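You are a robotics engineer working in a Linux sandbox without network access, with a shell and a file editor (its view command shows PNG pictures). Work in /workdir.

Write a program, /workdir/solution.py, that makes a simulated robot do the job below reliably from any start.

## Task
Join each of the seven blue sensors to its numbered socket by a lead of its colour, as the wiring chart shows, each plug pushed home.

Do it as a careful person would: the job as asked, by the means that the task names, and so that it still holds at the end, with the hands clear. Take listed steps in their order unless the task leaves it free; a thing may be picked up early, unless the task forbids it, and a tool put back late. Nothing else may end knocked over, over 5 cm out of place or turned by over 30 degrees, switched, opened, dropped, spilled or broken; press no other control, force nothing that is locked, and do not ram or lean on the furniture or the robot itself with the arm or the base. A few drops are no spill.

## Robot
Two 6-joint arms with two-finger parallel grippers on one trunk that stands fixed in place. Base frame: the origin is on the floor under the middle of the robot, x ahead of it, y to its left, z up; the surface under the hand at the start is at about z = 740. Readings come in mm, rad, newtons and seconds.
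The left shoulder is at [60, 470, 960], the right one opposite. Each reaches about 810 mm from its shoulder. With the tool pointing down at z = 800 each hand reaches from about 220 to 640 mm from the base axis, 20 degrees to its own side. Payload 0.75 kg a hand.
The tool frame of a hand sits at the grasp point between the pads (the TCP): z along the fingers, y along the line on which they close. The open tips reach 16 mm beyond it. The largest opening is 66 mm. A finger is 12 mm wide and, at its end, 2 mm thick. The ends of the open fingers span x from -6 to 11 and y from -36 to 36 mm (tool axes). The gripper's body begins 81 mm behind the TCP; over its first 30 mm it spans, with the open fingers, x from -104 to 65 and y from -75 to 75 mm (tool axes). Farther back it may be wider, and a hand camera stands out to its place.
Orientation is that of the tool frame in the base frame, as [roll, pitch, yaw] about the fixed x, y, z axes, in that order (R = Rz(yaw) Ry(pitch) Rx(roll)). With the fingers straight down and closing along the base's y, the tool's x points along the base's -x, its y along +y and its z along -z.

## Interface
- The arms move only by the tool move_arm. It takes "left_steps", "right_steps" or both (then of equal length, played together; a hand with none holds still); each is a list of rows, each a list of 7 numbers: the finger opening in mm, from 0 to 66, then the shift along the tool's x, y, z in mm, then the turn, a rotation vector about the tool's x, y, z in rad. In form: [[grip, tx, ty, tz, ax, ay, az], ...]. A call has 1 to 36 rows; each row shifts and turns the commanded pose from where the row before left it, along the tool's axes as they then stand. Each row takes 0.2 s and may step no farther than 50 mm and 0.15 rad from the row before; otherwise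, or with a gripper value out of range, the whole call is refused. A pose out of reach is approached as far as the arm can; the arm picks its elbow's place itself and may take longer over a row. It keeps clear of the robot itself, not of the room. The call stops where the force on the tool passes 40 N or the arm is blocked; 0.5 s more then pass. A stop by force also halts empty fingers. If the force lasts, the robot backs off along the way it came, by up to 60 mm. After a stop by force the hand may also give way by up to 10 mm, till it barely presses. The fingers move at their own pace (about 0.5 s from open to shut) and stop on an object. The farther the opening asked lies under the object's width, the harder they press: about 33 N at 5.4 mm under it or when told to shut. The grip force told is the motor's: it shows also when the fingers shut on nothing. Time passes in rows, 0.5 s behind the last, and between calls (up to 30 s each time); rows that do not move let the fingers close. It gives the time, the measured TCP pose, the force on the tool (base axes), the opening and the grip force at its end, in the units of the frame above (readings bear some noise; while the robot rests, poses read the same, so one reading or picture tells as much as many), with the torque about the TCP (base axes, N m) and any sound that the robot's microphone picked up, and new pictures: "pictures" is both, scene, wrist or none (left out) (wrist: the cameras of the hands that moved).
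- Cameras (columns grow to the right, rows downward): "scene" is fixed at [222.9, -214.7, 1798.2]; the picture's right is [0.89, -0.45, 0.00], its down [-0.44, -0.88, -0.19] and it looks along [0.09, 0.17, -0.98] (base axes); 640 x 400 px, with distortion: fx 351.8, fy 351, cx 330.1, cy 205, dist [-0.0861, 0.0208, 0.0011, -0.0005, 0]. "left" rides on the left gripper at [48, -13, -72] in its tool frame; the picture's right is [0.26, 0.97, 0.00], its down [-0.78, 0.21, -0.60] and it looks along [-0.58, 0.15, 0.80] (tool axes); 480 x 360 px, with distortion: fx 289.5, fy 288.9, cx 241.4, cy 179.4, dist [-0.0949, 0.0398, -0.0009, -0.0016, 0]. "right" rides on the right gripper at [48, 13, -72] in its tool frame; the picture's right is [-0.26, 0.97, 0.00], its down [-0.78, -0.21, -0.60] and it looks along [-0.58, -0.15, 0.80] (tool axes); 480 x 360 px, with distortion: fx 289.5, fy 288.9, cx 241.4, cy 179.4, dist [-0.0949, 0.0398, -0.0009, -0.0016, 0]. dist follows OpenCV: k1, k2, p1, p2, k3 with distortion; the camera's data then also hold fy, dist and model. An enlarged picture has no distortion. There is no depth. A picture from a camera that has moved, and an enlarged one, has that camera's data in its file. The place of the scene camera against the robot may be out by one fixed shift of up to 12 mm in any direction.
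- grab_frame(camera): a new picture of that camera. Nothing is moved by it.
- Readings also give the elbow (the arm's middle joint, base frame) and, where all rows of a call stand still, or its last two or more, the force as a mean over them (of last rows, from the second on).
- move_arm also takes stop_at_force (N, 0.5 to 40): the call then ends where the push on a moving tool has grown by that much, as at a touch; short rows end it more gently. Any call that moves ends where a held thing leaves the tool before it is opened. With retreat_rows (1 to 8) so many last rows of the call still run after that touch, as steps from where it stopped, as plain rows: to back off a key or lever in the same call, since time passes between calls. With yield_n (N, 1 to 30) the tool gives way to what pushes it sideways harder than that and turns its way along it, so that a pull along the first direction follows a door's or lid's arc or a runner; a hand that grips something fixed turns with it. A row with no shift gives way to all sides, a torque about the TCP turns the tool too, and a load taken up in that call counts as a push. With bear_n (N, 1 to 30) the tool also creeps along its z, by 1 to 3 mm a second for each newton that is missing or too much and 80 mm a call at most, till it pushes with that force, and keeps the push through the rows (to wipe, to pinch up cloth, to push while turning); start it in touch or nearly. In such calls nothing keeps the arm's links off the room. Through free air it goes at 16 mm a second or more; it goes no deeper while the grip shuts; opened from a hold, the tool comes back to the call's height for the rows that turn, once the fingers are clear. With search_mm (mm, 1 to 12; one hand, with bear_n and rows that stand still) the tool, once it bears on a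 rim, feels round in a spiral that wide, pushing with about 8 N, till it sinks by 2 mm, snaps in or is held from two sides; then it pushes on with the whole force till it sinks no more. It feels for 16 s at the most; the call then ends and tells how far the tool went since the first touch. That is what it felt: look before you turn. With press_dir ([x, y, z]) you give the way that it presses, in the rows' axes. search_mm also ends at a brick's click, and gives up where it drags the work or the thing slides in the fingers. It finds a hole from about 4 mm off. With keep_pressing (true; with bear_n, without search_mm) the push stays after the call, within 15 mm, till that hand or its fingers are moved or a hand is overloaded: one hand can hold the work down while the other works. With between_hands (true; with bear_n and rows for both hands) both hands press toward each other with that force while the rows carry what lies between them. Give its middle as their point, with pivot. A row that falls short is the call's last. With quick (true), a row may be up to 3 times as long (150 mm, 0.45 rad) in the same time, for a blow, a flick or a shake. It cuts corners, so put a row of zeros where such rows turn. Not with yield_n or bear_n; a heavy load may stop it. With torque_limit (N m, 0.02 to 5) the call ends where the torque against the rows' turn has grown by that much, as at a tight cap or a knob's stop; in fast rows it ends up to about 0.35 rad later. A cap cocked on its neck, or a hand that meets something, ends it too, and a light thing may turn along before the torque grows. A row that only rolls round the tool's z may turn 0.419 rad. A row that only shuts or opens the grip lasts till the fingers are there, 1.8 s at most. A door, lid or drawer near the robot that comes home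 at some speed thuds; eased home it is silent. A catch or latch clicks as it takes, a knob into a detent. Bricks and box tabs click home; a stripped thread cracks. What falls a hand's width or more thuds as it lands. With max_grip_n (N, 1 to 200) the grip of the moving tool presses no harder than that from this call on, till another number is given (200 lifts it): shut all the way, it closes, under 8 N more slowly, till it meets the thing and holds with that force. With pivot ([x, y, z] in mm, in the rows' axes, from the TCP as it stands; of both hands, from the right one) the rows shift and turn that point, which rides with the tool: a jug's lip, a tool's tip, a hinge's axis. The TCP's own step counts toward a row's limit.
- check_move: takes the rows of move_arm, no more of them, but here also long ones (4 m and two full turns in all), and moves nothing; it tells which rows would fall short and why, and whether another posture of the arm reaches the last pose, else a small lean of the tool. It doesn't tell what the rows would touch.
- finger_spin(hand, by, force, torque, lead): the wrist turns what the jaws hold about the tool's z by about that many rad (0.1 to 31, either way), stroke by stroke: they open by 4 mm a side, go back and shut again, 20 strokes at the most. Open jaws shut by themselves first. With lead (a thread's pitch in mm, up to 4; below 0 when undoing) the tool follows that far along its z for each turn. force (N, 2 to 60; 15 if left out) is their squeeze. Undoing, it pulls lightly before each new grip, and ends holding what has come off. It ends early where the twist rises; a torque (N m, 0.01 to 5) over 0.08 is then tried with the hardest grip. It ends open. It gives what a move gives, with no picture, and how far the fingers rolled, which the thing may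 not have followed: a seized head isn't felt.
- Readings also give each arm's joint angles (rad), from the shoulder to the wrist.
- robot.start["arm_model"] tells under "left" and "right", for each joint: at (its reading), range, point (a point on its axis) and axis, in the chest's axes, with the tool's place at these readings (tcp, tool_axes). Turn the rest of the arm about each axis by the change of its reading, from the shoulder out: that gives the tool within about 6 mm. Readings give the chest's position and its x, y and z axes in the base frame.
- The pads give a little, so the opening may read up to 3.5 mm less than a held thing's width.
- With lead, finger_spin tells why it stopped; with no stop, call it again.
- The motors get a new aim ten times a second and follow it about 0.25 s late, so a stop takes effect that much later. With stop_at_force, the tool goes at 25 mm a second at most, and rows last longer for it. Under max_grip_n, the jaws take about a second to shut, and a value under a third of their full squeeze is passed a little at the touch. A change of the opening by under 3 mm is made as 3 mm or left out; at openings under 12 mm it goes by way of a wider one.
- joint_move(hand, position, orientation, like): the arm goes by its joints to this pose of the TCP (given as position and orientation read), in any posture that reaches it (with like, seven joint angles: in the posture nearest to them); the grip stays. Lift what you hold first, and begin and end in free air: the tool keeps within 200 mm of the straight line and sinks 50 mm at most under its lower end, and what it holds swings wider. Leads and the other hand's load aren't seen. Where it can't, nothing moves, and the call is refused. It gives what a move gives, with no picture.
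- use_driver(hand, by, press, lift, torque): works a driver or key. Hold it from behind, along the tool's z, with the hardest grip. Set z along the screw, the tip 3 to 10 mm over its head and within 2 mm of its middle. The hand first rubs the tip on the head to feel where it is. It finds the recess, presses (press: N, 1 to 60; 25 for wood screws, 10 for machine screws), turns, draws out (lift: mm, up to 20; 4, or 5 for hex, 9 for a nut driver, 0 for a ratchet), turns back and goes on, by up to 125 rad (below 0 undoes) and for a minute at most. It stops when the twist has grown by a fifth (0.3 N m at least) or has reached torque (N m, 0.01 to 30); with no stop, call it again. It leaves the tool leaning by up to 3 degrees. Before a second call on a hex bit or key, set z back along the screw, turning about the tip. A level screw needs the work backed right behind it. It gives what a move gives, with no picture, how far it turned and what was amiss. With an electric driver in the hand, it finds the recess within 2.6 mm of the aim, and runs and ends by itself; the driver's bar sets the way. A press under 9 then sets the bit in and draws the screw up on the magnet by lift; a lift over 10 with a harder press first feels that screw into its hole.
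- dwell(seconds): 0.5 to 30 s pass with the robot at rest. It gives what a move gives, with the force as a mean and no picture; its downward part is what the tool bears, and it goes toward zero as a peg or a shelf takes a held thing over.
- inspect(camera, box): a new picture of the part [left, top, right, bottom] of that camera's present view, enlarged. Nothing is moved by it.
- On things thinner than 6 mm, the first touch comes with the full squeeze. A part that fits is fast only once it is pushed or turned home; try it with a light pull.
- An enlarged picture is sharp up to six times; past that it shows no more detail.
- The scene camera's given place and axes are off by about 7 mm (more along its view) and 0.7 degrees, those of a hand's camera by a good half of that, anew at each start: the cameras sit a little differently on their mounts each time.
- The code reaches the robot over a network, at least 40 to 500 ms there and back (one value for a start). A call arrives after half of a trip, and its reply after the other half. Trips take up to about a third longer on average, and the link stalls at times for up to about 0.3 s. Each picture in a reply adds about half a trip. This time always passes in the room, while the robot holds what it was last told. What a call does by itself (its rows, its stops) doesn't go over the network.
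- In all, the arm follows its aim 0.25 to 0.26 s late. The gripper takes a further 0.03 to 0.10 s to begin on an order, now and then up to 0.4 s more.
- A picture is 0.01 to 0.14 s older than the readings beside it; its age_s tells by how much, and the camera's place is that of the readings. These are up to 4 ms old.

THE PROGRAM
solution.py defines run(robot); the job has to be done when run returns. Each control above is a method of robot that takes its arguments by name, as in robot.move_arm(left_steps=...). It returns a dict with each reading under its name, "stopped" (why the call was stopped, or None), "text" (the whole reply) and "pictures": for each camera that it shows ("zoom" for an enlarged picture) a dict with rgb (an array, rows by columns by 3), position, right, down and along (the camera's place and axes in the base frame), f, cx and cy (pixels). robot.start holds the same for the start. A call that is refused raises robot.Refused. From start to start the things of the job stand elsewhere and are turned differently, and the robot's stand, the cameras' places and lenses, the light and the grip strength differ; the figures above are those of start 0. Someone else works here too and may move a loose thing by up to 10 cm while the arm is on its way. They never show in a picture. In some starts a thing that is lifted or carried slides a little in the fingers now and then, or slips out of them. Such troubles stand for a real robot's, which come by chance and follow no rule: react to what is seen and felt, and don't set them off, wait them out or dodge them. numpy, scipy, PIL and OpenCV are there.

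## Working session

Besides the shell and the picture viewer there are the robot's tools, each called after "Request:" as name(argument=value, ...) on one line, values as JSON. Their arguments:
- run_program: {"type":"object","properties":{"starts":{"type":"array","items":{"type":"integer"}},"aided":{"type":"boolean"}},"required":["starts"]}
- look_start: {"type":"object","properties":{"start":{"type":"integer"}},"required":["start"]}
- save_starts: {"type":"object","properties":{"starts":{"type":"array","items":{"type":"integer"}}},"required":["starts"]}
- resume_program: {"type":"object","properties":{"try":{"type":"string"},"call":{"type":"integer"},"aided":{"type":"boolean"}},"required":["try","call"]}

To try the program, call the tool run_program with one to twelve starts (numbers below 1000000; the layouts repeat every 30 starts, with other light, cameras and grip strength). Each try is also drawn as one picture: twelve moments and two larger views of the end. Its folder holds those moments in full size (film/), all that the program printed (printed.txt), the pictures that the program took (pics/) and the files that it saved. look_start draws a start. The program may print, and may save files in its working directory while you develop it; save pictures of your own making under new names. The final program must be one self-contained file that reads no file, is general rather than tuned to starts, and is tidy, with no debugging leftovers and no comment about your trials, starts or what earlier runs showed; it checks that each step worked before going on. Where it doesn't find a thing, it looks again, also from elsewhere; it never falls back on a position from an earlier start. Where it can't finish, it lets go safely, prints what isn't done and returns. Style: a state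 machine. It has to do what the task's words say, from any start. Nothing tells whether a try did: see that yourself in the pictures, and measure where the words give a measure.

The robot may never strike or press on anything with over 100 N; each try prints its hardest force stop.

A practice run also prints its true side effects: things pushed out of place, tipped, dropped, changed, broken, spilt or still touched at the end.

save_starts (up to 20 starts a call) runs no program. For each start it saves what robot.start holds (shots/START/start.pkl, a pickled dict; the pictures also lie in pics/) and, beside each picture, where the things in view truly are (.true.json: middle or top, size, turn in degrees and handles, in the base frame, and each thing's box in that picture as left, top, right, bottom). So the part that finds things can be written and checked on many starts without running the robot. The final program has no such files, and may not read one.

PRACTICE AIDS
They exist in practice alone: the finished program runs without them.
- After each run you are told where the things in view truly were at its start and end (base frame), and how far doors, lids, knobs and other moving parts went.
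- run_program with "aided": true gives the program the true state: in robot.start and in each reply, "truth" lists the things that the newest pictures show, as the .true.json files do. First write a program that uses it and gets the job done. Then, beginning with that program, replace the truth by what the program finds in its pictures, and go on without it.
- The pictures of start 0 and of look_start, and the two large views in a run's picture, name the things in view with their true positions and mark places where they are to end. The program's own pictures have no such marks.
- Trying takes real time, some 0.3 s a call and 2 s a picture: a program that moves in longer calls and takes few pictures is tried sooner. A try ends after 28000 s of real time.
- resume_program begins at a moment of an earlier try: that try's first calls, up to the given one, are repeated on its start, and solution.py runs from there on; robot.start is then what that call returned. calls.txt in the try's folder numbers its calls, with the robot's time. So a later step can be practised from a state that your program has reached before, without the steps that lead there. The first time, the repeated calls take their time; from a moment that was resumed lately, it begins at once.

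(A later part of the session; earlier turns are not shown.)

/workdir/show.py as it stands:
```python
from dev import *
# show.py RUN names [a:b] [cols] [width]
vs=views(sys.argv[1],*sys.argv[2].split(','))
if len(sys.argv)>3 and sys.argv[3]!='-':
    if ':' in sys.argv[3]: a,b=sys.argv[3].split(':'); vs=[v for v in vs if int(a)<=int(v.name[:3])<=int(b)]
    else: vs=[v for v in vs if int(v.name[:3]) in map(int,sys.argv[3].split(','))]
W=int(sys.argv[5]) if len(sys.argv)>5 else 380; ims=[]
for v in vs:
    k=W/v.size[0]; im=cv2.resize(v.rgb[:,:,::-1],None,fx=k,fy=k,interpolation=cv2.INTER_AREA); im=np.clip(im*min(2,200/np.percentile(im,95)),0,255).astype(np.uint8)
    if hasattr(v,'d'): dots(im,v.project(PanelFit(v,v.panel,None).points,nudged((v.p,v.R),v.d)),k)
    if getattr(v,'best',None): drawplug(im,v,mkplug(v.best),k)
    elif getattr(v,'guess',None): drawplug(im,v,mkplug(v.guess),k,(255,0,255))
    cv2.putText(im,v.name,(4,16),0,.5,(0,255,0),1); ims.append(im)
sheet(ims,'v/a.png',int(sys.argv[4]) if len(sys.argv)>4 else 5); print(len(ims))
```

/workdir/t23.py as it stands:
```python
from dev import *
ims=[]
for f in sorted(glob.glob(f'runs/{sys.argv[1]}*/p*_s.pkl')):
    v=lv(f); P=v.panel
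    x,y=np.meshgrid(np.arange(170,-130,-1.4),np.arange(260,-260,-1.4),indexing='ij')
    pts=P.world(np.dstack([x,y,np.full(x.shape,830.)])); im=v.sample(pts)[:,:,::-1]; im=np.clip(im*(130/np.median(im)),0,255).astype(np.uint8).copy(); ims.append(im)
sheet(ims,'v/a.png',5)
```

```bash
cd /workdir && ./sm 045 | sed 's/ t[0-9]*#/#/g; s/{t[0-9]*#[0-9]* move_arm stopped in row[^}]*}//g' | grep -v '!recover' | cut -c1-150; grep -h "TWIST\|untwist\|CHOSE" runs/045_start7*/log.txt | cut -c1-24 | paste - - - ; python3 t23.py 045_start72
```

```text
## 045_start72
 s2 r c0.0 l66 [1p#82] [1p#119] 
 s3 r c0.0 r31 [1p#182] [1p#217] 
 s1 l c0.0 r66  
   !plug_sensor#288 the arm was stopped (stopped in row 3 (left hand  
 s4 r c0.0 l66 [1p#495] [1p#532] 
 s5 r c0.0 l66 [1p#605] [1p#642] 
 s6 r c0.0 l66  
   !pick_up#677 the arm was stopped (stopped in row 1 (left hand 
 s6 r c0.1 r31 [1p#738] [1p#777] 
 s0 l c0.9 l31 [1p#840] [1p#874] 
## 045_start73
 s2 r c0.3 l66 [1p#82] [1p#117] 
 s1 l c0.0 r66 [1p#180] [2p#215] 
 s3 r c0.0 r31 [2p#288] [1p#336] 
 s4 r c0.0 l66 [1p#405] [1p#444] 
 s0 l c0.4 r66 [1p#508] [1p#547] 
 s5 r c4.6 l66 
   !pick_up#579 the plug isn't where it lay | l [668.0 192.0 800 
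 s5 r c7.7 l31  
   !plug_sensor#645 the arm was stopped (stopped in row 3 (right han  
 s6 r c0.6 l66  
   !plug_sensor#808 the arm was stopped (stopped in row 3 (right han  
CHOSE 2 right 0.0 left 6	untwist 3	TWIST 23 2
CHOSE 3 right 0.0 right 	untwist -39	TWIST 1 0
CHOSE 1 left 0.0 right 6	untwist -28	TWIST 5 0
CHOSE 4 right 0.0 left 6	untwist 4	TWIST 24 3
CHOSE 5 right 0.0 left 6	untwist -147	TWIST -72 -62
CHOSE 6 right 0.0 left 6	CHOSE 6 right 0.1 right 	untwist -4
TWIST 17 6	CHOSE 0 left 0.9 left 31	untwist -36
TWIST -1 0	CHOSE 2 right 0.3 left 6	untwist 14
TWIST 39 24	CHOSE 1 left 0.0 right 6	untwist -28
TWIST 0 -1	CHOSE 3 right 0.0 right 	untwist -38
TWIST -2 -4	CHOSE 4 right 0.0 left 6	untwist 3
TWIST 23 13	CHOSE 0 left 0.4 right 6	untwist -145
TWIST -72 -60	CHOSE 5 right 4.6 left 6	CHOSE 5 right 7.7 left 3
untwist -145	TWIST -68 -60	CHOSE 6 right 0.6 left 6
untwist -113	TWIST -38 -28	
```

View /workdir/v/a.png

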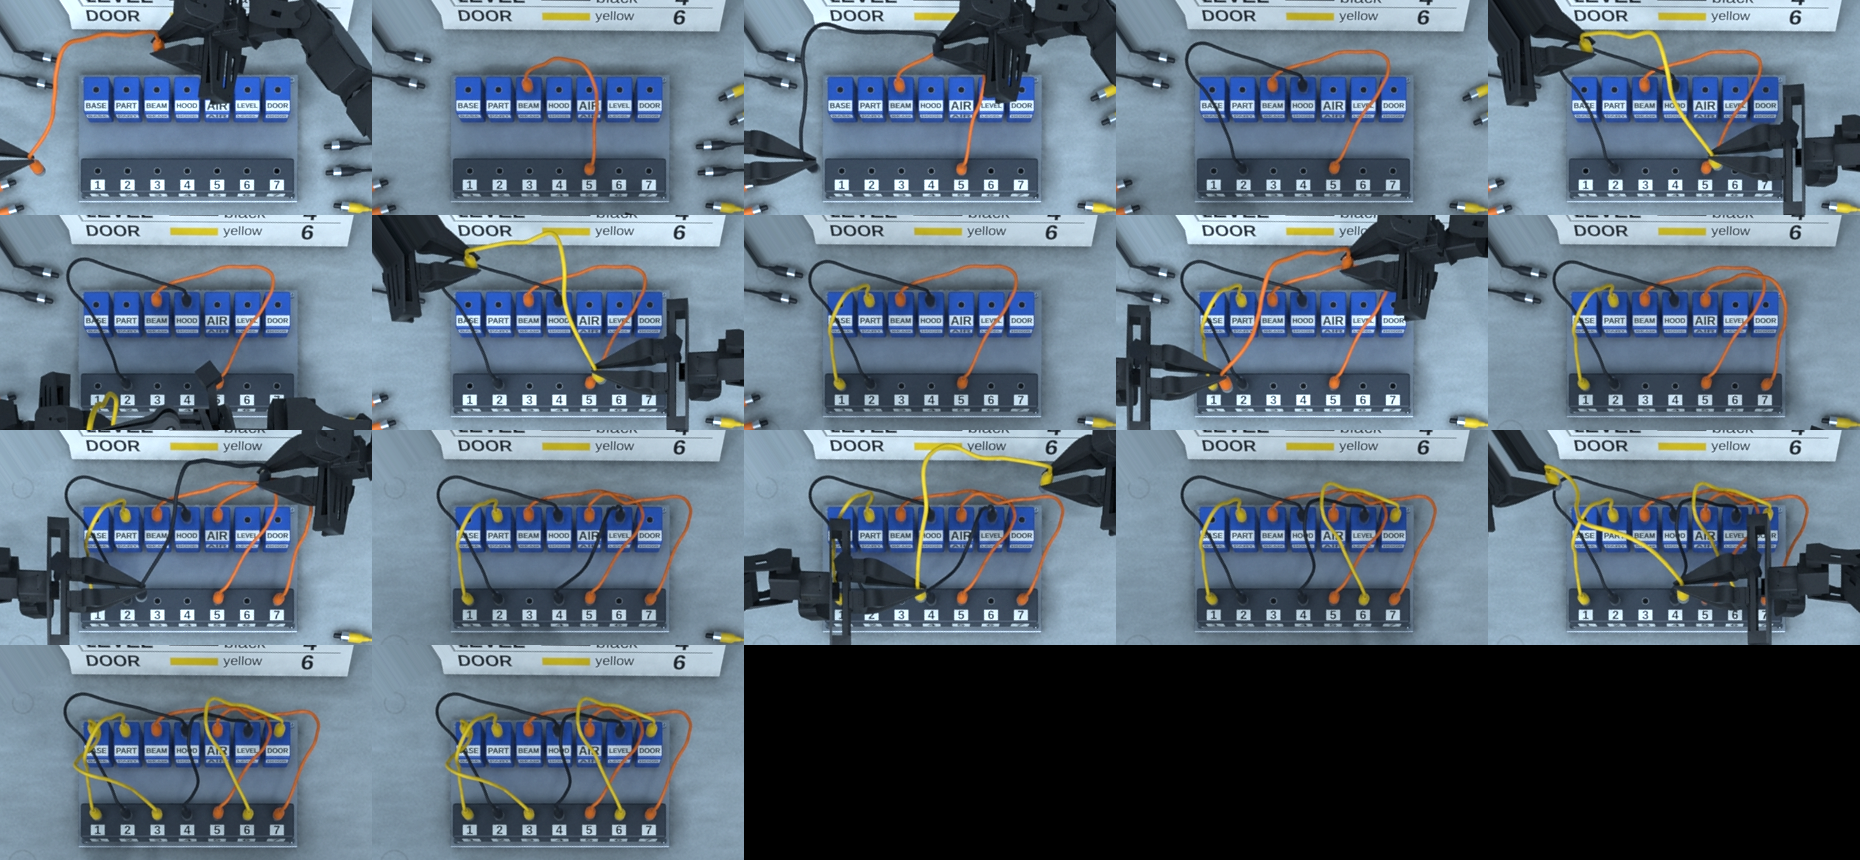

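```bash
cd /workdir && grep -n "== plug_sensor\|SETBACK" runs/045_start72/log.txt | cut -c1-60 | head -8; ./pk 045_start72 '/plug_sensor t[0-9]*#288/,/== recover/' 170 | head -20; python3 show.py 045_start72 x 0:3 3 600
```

```text
57:== plug_sensor t149#82
135:== plug_sensor t319#182
225:== plug_sensor t510#288
243:SETBACK the arm was stopped (stopped in row 3 (left hand
247:SETBACK the arm was stopped (stopped in row 4 (left hand
251:SETBACK the arm was stopped (stopped in row 4 (left hand
255:SETBACK the arm was stopped (stopped in row 3 (left hand
259:SETBACK the arm was stopped (stopped in row 4 (left hand
== plug_sensor t510#288
held left 13.3 [29.0 -0.9 22.1] [-0.8 0.0 -0.5] 0.8
held left 13.3 [28.6 -1.2 21.5] [-0.8 0.0 -0.5] 0.3
 peck 8 [0.0 0.0 0.0] [0.1 0.1 -2.1]|5 4.7 [-0.0 0.0] [-0.0 -0.4] |10 6.4 [0.3 -0.5] [0.3 0.0] |14 7.1 [0.4 -1.7] [0.0 -0.0] |17 7.1 [0.3 -1.6] [-0.0 0.0] |20 7.3 [0.1 -1.6] [-0.1 -0.0] 
NOTE t546#310 move_arm stopped in row 3 (left hand): the force on the tool passed its limit at 40 N (the readings are from after the stop)
 the commanded pose is now the 
SETBACK the arm was stopped (stopped in row 3 (left hand): the force on the tool passed its limit at 40 N (the readings are from after the stop)
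 the commanded pose is no
== recover t546#313Traceback (most recent call last):
  File "/workdir/show.py", line 14, in <module>
    sheet(ims,'v/a.png',int(sys.argv[4]) if len(sys.argv)>4 else 5); print(len(ims))
    ~~~~~^^^^^^^^^^^^^^^^^^^^^^^^^^^^^^^^^^^^^^^^^^^^^^^^^^^^^^^^^^
  File "/workdir/util.py", line 18, in sheet
    H=max(i.shape[0] for i in ims);W=max(i.shape[1] for i in ims)
ValueError: max() iterable argument is empty
```

View /workdir/v/a.png

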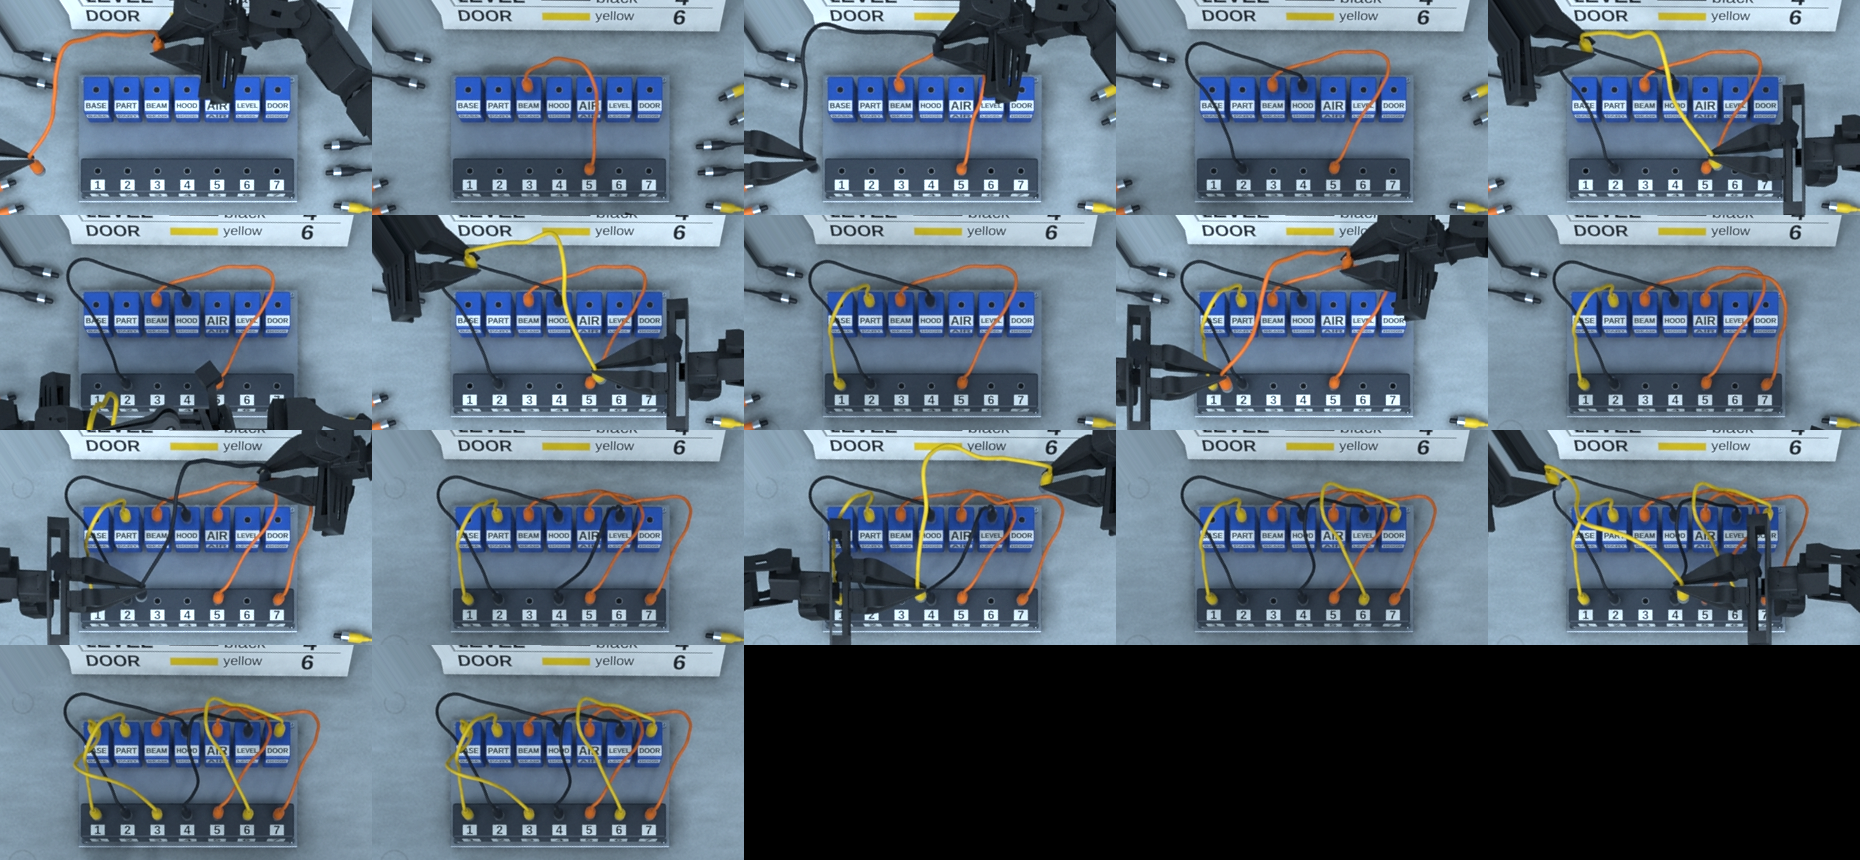

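```bash
cd /workdir && ls runs/045_start72 | grep -c . ; ls runs/045_start72 | grep _x | head -5; cat show.py | head -14; sed -n 225,262p runs/045_start72/log.txt | cut -c1-150 | grep -v "cand\|^   p"; ./pk 045_start73 '/plug_sensor t[0-9]*#645/,/== recover/' 190 | head -6;  ./pk 045_start73 '/plug_sensor t[0-9]*#808/,/== recover/' 190 | head -6
```

```text
274
p052_x.pkl
p053_x.pkl
p054_x.pkl
p055_x.pkl
p056_x.pkl
from dev import *
# show.py RUN names [a:b] [cols] [width]
vs=views(sys.argv[1],*sys.argv[2].split(','))
if len(sys.argv)>3 and sys.argv[3]!='-':
    if ':' in sys.argv[3]: a,b=sys.argv[3].split(':'); vs=[v for v in vs if int(a)<=int(v.name[:3])<=int(b)]
    else: vs=[v for v in vs if int(v.name[:3]) in map(int,sys.argv[3].split(','))]
W=int(sys.argv[5]) if len(sys.argv)>5 else 380; ims=[]
for v in vs:
    k=W/v.size[0]; im=cv2.resize(v.rgb[:,:,::-1],None,fx=k,fy=k,interpolation=cv2.INTER_AREA); im=np.clip(im*min(2,200/np.percentile(im,95)),0,255).astype(np.uint8)
    if hasattr(v,'d'): dots(im,v.project(PanelFit(v,v.panel,None).points,nudged((v.p,v.R),v.d)),k)
    if getattr(v,'best',None): drawplug(im,v,mkplug(v.best),k)
    elif getattr(v,'guess',None): drawplug(im,v,mkplug(v.guess),k,(255,0,255))
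    cv2.putText(im,v.name,(4,16),0,.5,(0,255,0),1); ims.append(im)
sheet(ims,'v/a.png',int(sys.argv[4]) if len(sys.argv)>4 else 5); print(len(ims))
== plug_sensor t510#288
held left 13.3 [29.0 -0.99 22.1] [-0.83 0.01 -0.55] 0.85
sight left 93 [0.07 1.7 0.46 -0.05 -0.48 -0.18]
sight left 78 [0.19 0.01 0.79 0.17 -0.06 -0.15]
held left 13.3 [28.6 -1.20 21.5] [-0.83 0.01 -0.55] 0.39
  peck 8 [0.00 0.00 0.00] [0.10 0.16 -2.1]
    push 5 4.7 [-0.07 0.03] [-0.06 -0.42] 
    push 10 6.4 [0.39 -0.56] [0.31 0.02] 
    push 14 7.1 [0.42 -1.7] [0.07 -0.01] 
    push 17 7.1 [0.31 -1.6] [-0.02 0.01] 
    push 20 7.3 [0.13 -1.6] [-0.17 -0.01] 
NOTE t546#310 move_arm stopped in row 3 (left hand): the force on the tool passed its limit at 40 N (the readings are from after the stop); the comman
SETBACK the arm was stopped (stopped in row 3 (left hand): the force on the tool passed its limit at 40 N (the readings are from after the stop); the 
== recover t546#313
NOTE t548#314 move_arm stopped in row 4 (left hand): the force on the tool passed its limit at 40 N (the readings are from after the stop); the comman
SETBACK the arm was stopped (stopped in row 4 (left hand): the force on the tool passed its limit at 40 N (the readings are from after the stop); the 
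== recover t548#317
NOTE t551#318 move_arm stopped in row 4 (left hand): the force on the tool passed its limit at 40 N (the readings are from after the stop); the comman
SETBACK the arm was stopped (stopped in row 4 (left hand): the force on the tool passed its limit at 40 N (the readings are from after the stop); the 
== recover t551#321
NOTE t553#322 move_arm stopped in row 3 (left hand): the force on the tool passed its limit at 40 N (the readings are from after the stop); the comman
SETBACK the arm was stopped (stopped in row 3 (left hand): the force on the tool passed its limit at 40 N (the readings are from after the stop); the 
== recover t553#325
NOTE t555#326 move_arm stopped in row 4 (left hand): the force on the tool passed its limit at 40 N (the readings are from after the stop); the comman
SETBACK the arm was stopped (stopped in row 4 (left hand): the force on the tool passed its limit at 40 N (the readings are from after the stop); the 
== recover t555#329
NOTE t557#330 move_arm stopped in row 4 (left hand): the force on the tool passed its limit at 40 N (the readings are from after the stop); the comman
== plug_sensor t1247#645
held 13.2 [29.0 0.2 21.7] [-0.8 0.0 -0.5] 0.3
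held 13.2 [29.0 0.3 21.7] [-0.8 -0.0 -0.5] 0.5
 peck 12 [0.0 0.0 0.0] [-0.1 -0.5 -2.6]|5 4.5 [0.4 -0.0] [1.2 0.7] |10 6.8 [0.8 0.0] [0.5 -0.0] |14 7.9 [0.3 1.3] [0.0 0.0] |17 8.3 [0.3 1.7] [-0.1 -0.0] |20 10.1 [-0.2 2.1] [-0.5 -0.0] 
NOTE t1280#666 move_arm stopped in row 3 (hand): the force on the tool passed its limit at 40 N (the readings are from after the stop)
 the commanded pose is now the measured one ['stopped i
== plug_sensor t1534#808
held 13.2 [29.1 0.3 20.9] [-0.8 0.0 -0.5] 0.8
held 13.2 [29.1 0.3 20.8] [-0.8 0.0 -0.5] 0.3
 peck 13 [0.0 0.0 0.0] [0.5 -0.2 -1.8]|5 3.0 [0.5 0.1] [1.1 0.3] |10 6.0 [0.5 0.1] [0.8 0.2] |14 7.3 [0.6 0.9] [0.0 0.0] |17 7.8 [0.6 1.5] [0.0 -0.3] |20 9.2 [0.3 1.7] [-0.0 -0.2] 
NOTE t1575#830 move_arm stopped in row 3 (hand): the force on the tool passed its limit at 40 N (the readings are from after the stop)
 the commanded pose is now the measured one ['stopped i
```

```bash
cd /workdir && for s in 72 73; do ./pk 045_start$s '1,$' 230 | grep peck | sed 's/\[0.0 0.0 0.0\] //; s/heard: snap[^|]*/SNAP/; s/-0\.0/0/g; s/0\.0/0/g; s/0\././g' | cut -c6-200; done
```

```text
 9 [0 .4 -2.0]|5 3.8 [.5 .6] [.6 1.1] |10 5.9 [.5 .4] [.2 .5] |14 7.5 [.8 1.1] [0 -.1] |17 12.0 [.8 .9] [-.1 -.1] snap
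 4 [.2 -.4 -2.6]|5 3.8 [0 .1] [-.1 .2] |10 5.9 [0 -.1] [.4 0] |14 7.7 [.4 .2] [.5 .1] |17 11.6 [.2 .1] [.6 -.1] snap
 10 [-.3 .4 -1.9]|5 3.2 [.6 .7] [.6 .6] |10 5.6 [.2 .4] [.3 .4] |14 7.2 [.7 .1] [.2 -.2] |17 11.6 [.7 .1] [0 0] snap
 1 [.5 1.0 -.1]|5 2.3 [0 -.2] [-.1 0] |10 5.7 [.3 -.3] [0 0] |14 7.8 [.5 .1] [0 .6] |17 11.6 [.6 .1] [0 0] snap
 8 [.1 .1 -2.1]|5 4.7 [0 0] [0 -.4] |10 6.4 [.3 -.5] [.3 0] |14 7.1 [.4 -1.7] [0 0] |17 7.1 [.3 -1.6] [0 0] |20 7.3 [.1 -1.6] [-.1 0] 
 8 [.2 -.7 -1.4]|5 3.0 [0 -.5] [.1 -.1] |10 5.6 [.1 -.3] [0 -.3] |14 11.2 [-.1 -.6] [0 -.1] snap
 0 [-.4 -.2 -2.6]|5 3.2 [-.2 0] [-.1 0] |10 6.1 [0 -.3] [.3 0] |14 11.7 [.1 -.3] [.4 0] snap
 11 [-.3 .6 -1.3]|5 2.4 [.5 .5] [.4 .3] |10 5.6 [.5 .4] [.3 .2] |14 7.2 [.6 .2] [.4 .1] |17 11.7 [.1 .2] [-.2 0] snap
 6 [.2 -.5 -3.2]|5 4.8 [-.3 0] [.6 .2] |10 6.5 [-.2 0] [.8 .2] |14 7.7 [-.3 -.1] [.6 .2] |17 11.4 [-.6 -.2] [.5 0] snap
 12 [-.2 .3 -2.1]|5 3.7 [.2 .3] [.3 .1] |10 6.5 [.6 .7] [.2 .1] |14 7.5 [.6 1.7] [0 0] |17 7.9 [.5 1.9] [-.3 -.1] |20 12.0 [.2 1.3] [-.5 .2] snap
 3 [.3 1.1 -2.2]|5 2.8 [.2 .8] [.3 .8] |10 6.5 [0 .7] [.3 .5] |14 9.3 [.2 .4] [.4 0] |17 12.1 [.6 -.2] [.3 -.3] snap
 13 [.5 .3 -2.2]|5 2.2 [.9 .3] [.9 .3] |10 5.6 [.4 .3] [.3 .6] |14 7.1 [.8 0] [.2 .1] |17 11.6 [.1 .1] [-.6 0] snap
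 5 [.8 0 -.9]|5 2.9 [.2 .4] [0 .6] |10 5.7 [.4 .1] [.5 0] |14 8.1 [.2 .2] [.4 0] |17 12.1 [0 -.1] [.5 0] snap
 7 [.3 .8 -2.0]|5 3.2 [0 .5] [-.3 .3] |10 5.9 [0 .2] [-.1 0] |14 11.0 [.2 -.1] [.1 -.2] snap
 2 [-.6 0 -1.5]|5 3.4 [0 -.8] [.2 -.5] |10 5.7 [.3 -1.7] [.5 -.1] |14 6.9 [1.4 -1.9] [-.1 -.1] |17 7.8 [1.9 -1.5] [-.1 .2] |20 11.9 [.5 -.6] [.1 1.1] snap
 9 [.2 0 -3.0]|5 3.9 [.4 -.1] [.4 .3] |10 6.1 [.1 -.2] [0 .2] |14 7.5 [0 -.4] [0 -.1] |17 11.3 [-.4 -.5] [-.1 0] snap
 4 [0 -.3 -2.1]|5 3.4 [.2 -.2] [.2 .2] |10 6.3 [0 -.1] [.5 .1] |14 11.3 [0 -.4] [.5 0] snap
 8 [0 0 -1.9]|5 2.8 [-.1 -.1] [0 0] |10 4.9 [-.2 .1] [-.2 0] |14 5.9 [0 0] [-.1 0] |17 1.7 [0 .7] [.3 0] snap
 0 [-.2 0 -1.1]|5 1.7 [.6 -.2] [1.1 -.3] 
 0 [.2 .2 0] [1.6 -1.3 -.5]|5 1.9 [.3 -.3] [0 .6] |10 4.6 [.5 -.4] [.2 .6] |14 7.0 [.1 -.6] [0 0] |17 11.1 [.1 -.4] [.2 -.1] snap
 10 [2.9 .2 -.4]|5 .5 [1.8 .3] [0 0] 
 10 [0 -1.0 -1.8]|5 3.1 [.5 -.1] [.6 .4] |10 5.7 [.2 -.3] [.4 .1] |14 7.2 [.6 -.5] [.4 0] |17 11.1 [.3 -.3] [-.1 .1] snap
 1 [-.9 -.1 -2.5]|5 4.7 [-.3 .2] [.2 .8] |10 6.0 [.1 .2] [.2 .4] |14 11.4 [.7 -.1] [.1 -.3] snap
 11 [.7 -.5 -1.9]|5 3.9 [.6 -.1] [1.1 .4] |10 6.8 [.6 .1] [.6 -.1] |14 7.3 [.3 1.4] [0 0] |17 7.5 [.2 1.5] [0 0] |20 11.7 [-.1 .9] [-.2 .3] snap
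 6 [-.8 -.4 -1.6]|5 3.0 [.1 0] [.7 .5] |10 5.5 [.2 -.3] [.9 .2] |14 1.5 [.3 0] [.8 0] snap
 7 [0 -.2 -1.6]|5 2.8 [0 0] [0 .5] |10 5.0 [0 .2] [0 .2] |14 6.3 [.2 -.2] [.1 0] |17 1.7 [-.1 -.2] [-.2 -.1] snap
 2 [0 -.1 -.9]|5 2.3 [.4 -.4] [.2 -.3] |10 5.2 [.2 -.3] [0 -.3] |14 6.3 [0 -.2] [0 -.1] |17 1.8 [.6 -.2] [.3 -.1] snap
 12 [-.1 -.5 -2.6]|5 4.5 [.4 0] [1.2 .7] |10 6.8 [.8 0] [.5 0] |14 7.9 [.3 1.3] [0 0] |17 8.3 [.3 1.7] [-.1 0] |20 1.1 [-.2 2.1] [-.5 0] 
 12 [0 -.8 -.9]|5 3.1 [.4 -.4] [.7 .2] |10 5.6 [.3 0] [.4 .4] |14 7.0 [.2 -.5] [.3 0] |17 11.5 [.3 0] [.2 .1] snap
 3 [.8 .3 -.8]|5 3.6 [.4 .1] [.8 .5] |10 5.8 [.4 .1] [.4 .6] |14 7.3 [.4 0] [-.1 .4] |17 11.4 [.5 -.2] [.1 0] snap
 13 [.5 -.2 -1.8]|5 3.0 [.5 .1] [1.1 .3] |10 6.0 [.5 .1] [.8 .2] |14 7.3 [.6 .9] [0 0] |17 7.8 [.6 1.5] [0 -.3] |20 9.2 [.3 1.7] [0 -.2] 
 13 [2.1 -.1 -.1]|5 .1 [.8 0] [-.7 -.1] 
 13 [.3 -.5 -2.5]|5 5.0 [.2 -.1] [-.3 .1] |10 6.0 [.1 0] [-.2 .1] |14 11.0 [0 -.2] [-.2 0] snap
 5 [.5 -.3 -2.8]|5 4.8 [.4 0] [.5 .2] |10 6.8 [.6 0] [.4 0] |14 11.4 [.5 -.2] [.5 -.2] snap
```

```bash
cd /workdir && ./pk 045_start72 '/pick_up t[0-9]*#677/,/== recover/' 200 | head; grep -h "^down\|^shut.*" runs/045_start7*/log.txt | grep -A1 ^down | grep -v '^--' | cut -c1-44 | paste - - ; grep -n "SETBACK" -A2 runs/045_start72/log.txt | tail -3 | cut -c1-300 | sed 's/the force on.*measured one//'
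```

```text
== pick_up t1129#677
down [0.3 -1.1 0.4]
NOTE t1156#691 move_arm stopped in row 1 (left hand): the force on the tool passed its limit at 40 N (the readings are from after the stop)
 the commanded pose is now the measured one ['stopped in row
SETBACK the arm was stopped (stopped in row 1 (left hand): the force on the tool passed its limit at 40 N (the readings are from after the stop)
 the commanded pose is now the measured one) | l [314.0
== recover t1156#693
down [-1.36 -0.03 0.21]	shut left 2.9 [-62.5 1.38 20.1] [0.99 0.00 -
down [0.23 0.31 0.43]	shut right 13.4 [27.4 -0.11 28.0] [-0.82 -0.
down [0.61 -0.19 -0.80]	shut right 2.9 [-63.1 0.43 19.1] [0.99 0.00 
down [-0.73 -0.51 -0.40]	shut left 2.9 [-62.3 1.25 19.4] [0.99 -0.01 
down [1.10 -1.7 1.7]	shut left 2.7 [-60.8 -1.49 21.4] [0.98 -0.00
down [0.34 -1.18 0.40]	down [-1.03 0.07 -2.2]
shut right 13.4 [29.1 1.04 26.1] [-0.82 0.00	down [0.10 -1.6 1.38]
shut left 13.4 [25.6 0.26 28.1] [-0.82 -0.00	down [-1.7 0.97 -0.64]
shut left 2.9 [-63.4 2.0 19.2] [0.99 -0.00 -	down [1.02 -0.56 -0.07]
shut right 2.9 [-63.1 1.19 19.8] [0.99 -0.00	down [-0.50 -0.86 -0.91]
shut right 13.4 [29.3 0.33 27.4] [-0.82 0.00	down [0.73 -0.52 0.73]
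shut left 2.9 [-61.6 -0.59 20.8] [0.98 0.00 	down [0.83 -0.71 1.7]
shut right 2.6 [-62.9 0.97 21.6] [0.99 -0.00	down [2.1 0.77 3.9]
shut left 13.2 [26.3 3.3 30.8] [-0.82 -0.00 	down [0.57 -0.85 1.30]
shut left 2.9 [-61.2 0.13 21.3] [0.98 -0.00 	
573:SETBACK the arm was stopped (stopped in row 1 (left hand): ) | l [314.0 176.0 755.0] 7.5 r [-132.0 -246.0 1083.0] 28.2
574-   p158
575-== recover t1156#693
```

```bash
cd /workdir && grep "CHOSE 6" runs/045_start72/log.txt; sed -n 565,571p runs/045_start72/log.txt | cut -c1-120; python3 show.py 045_start72 x,plug 156:158 3 520 && echo ok
```

```text
CHOSE 6 right 0.0 left 66.0 yellow [317.0 110.5 747.2] [80.0 0.00 0.00]
CHOSE 6 right 0.1 right 31.0 yellow [337.3 -263.7 747.2] [55.0 0.00 0.00]
leads y2 y2
survey 0.0 s155 y0.90 y0.88 y0.87 y0.85 b0.52 b0.42
CHOSE 6 right 0.0 left 66.0 yellow [317.0 110.5 747.2] [80.0 0.00 0.00]
== pick_up t1129#677
   cand 1.0 0.74 0.72 [0.38 2.8 -1.15] [-0.01 1.00 -0.01]
   p156
down [0.34 -1.18 0.40]
3
ok
```

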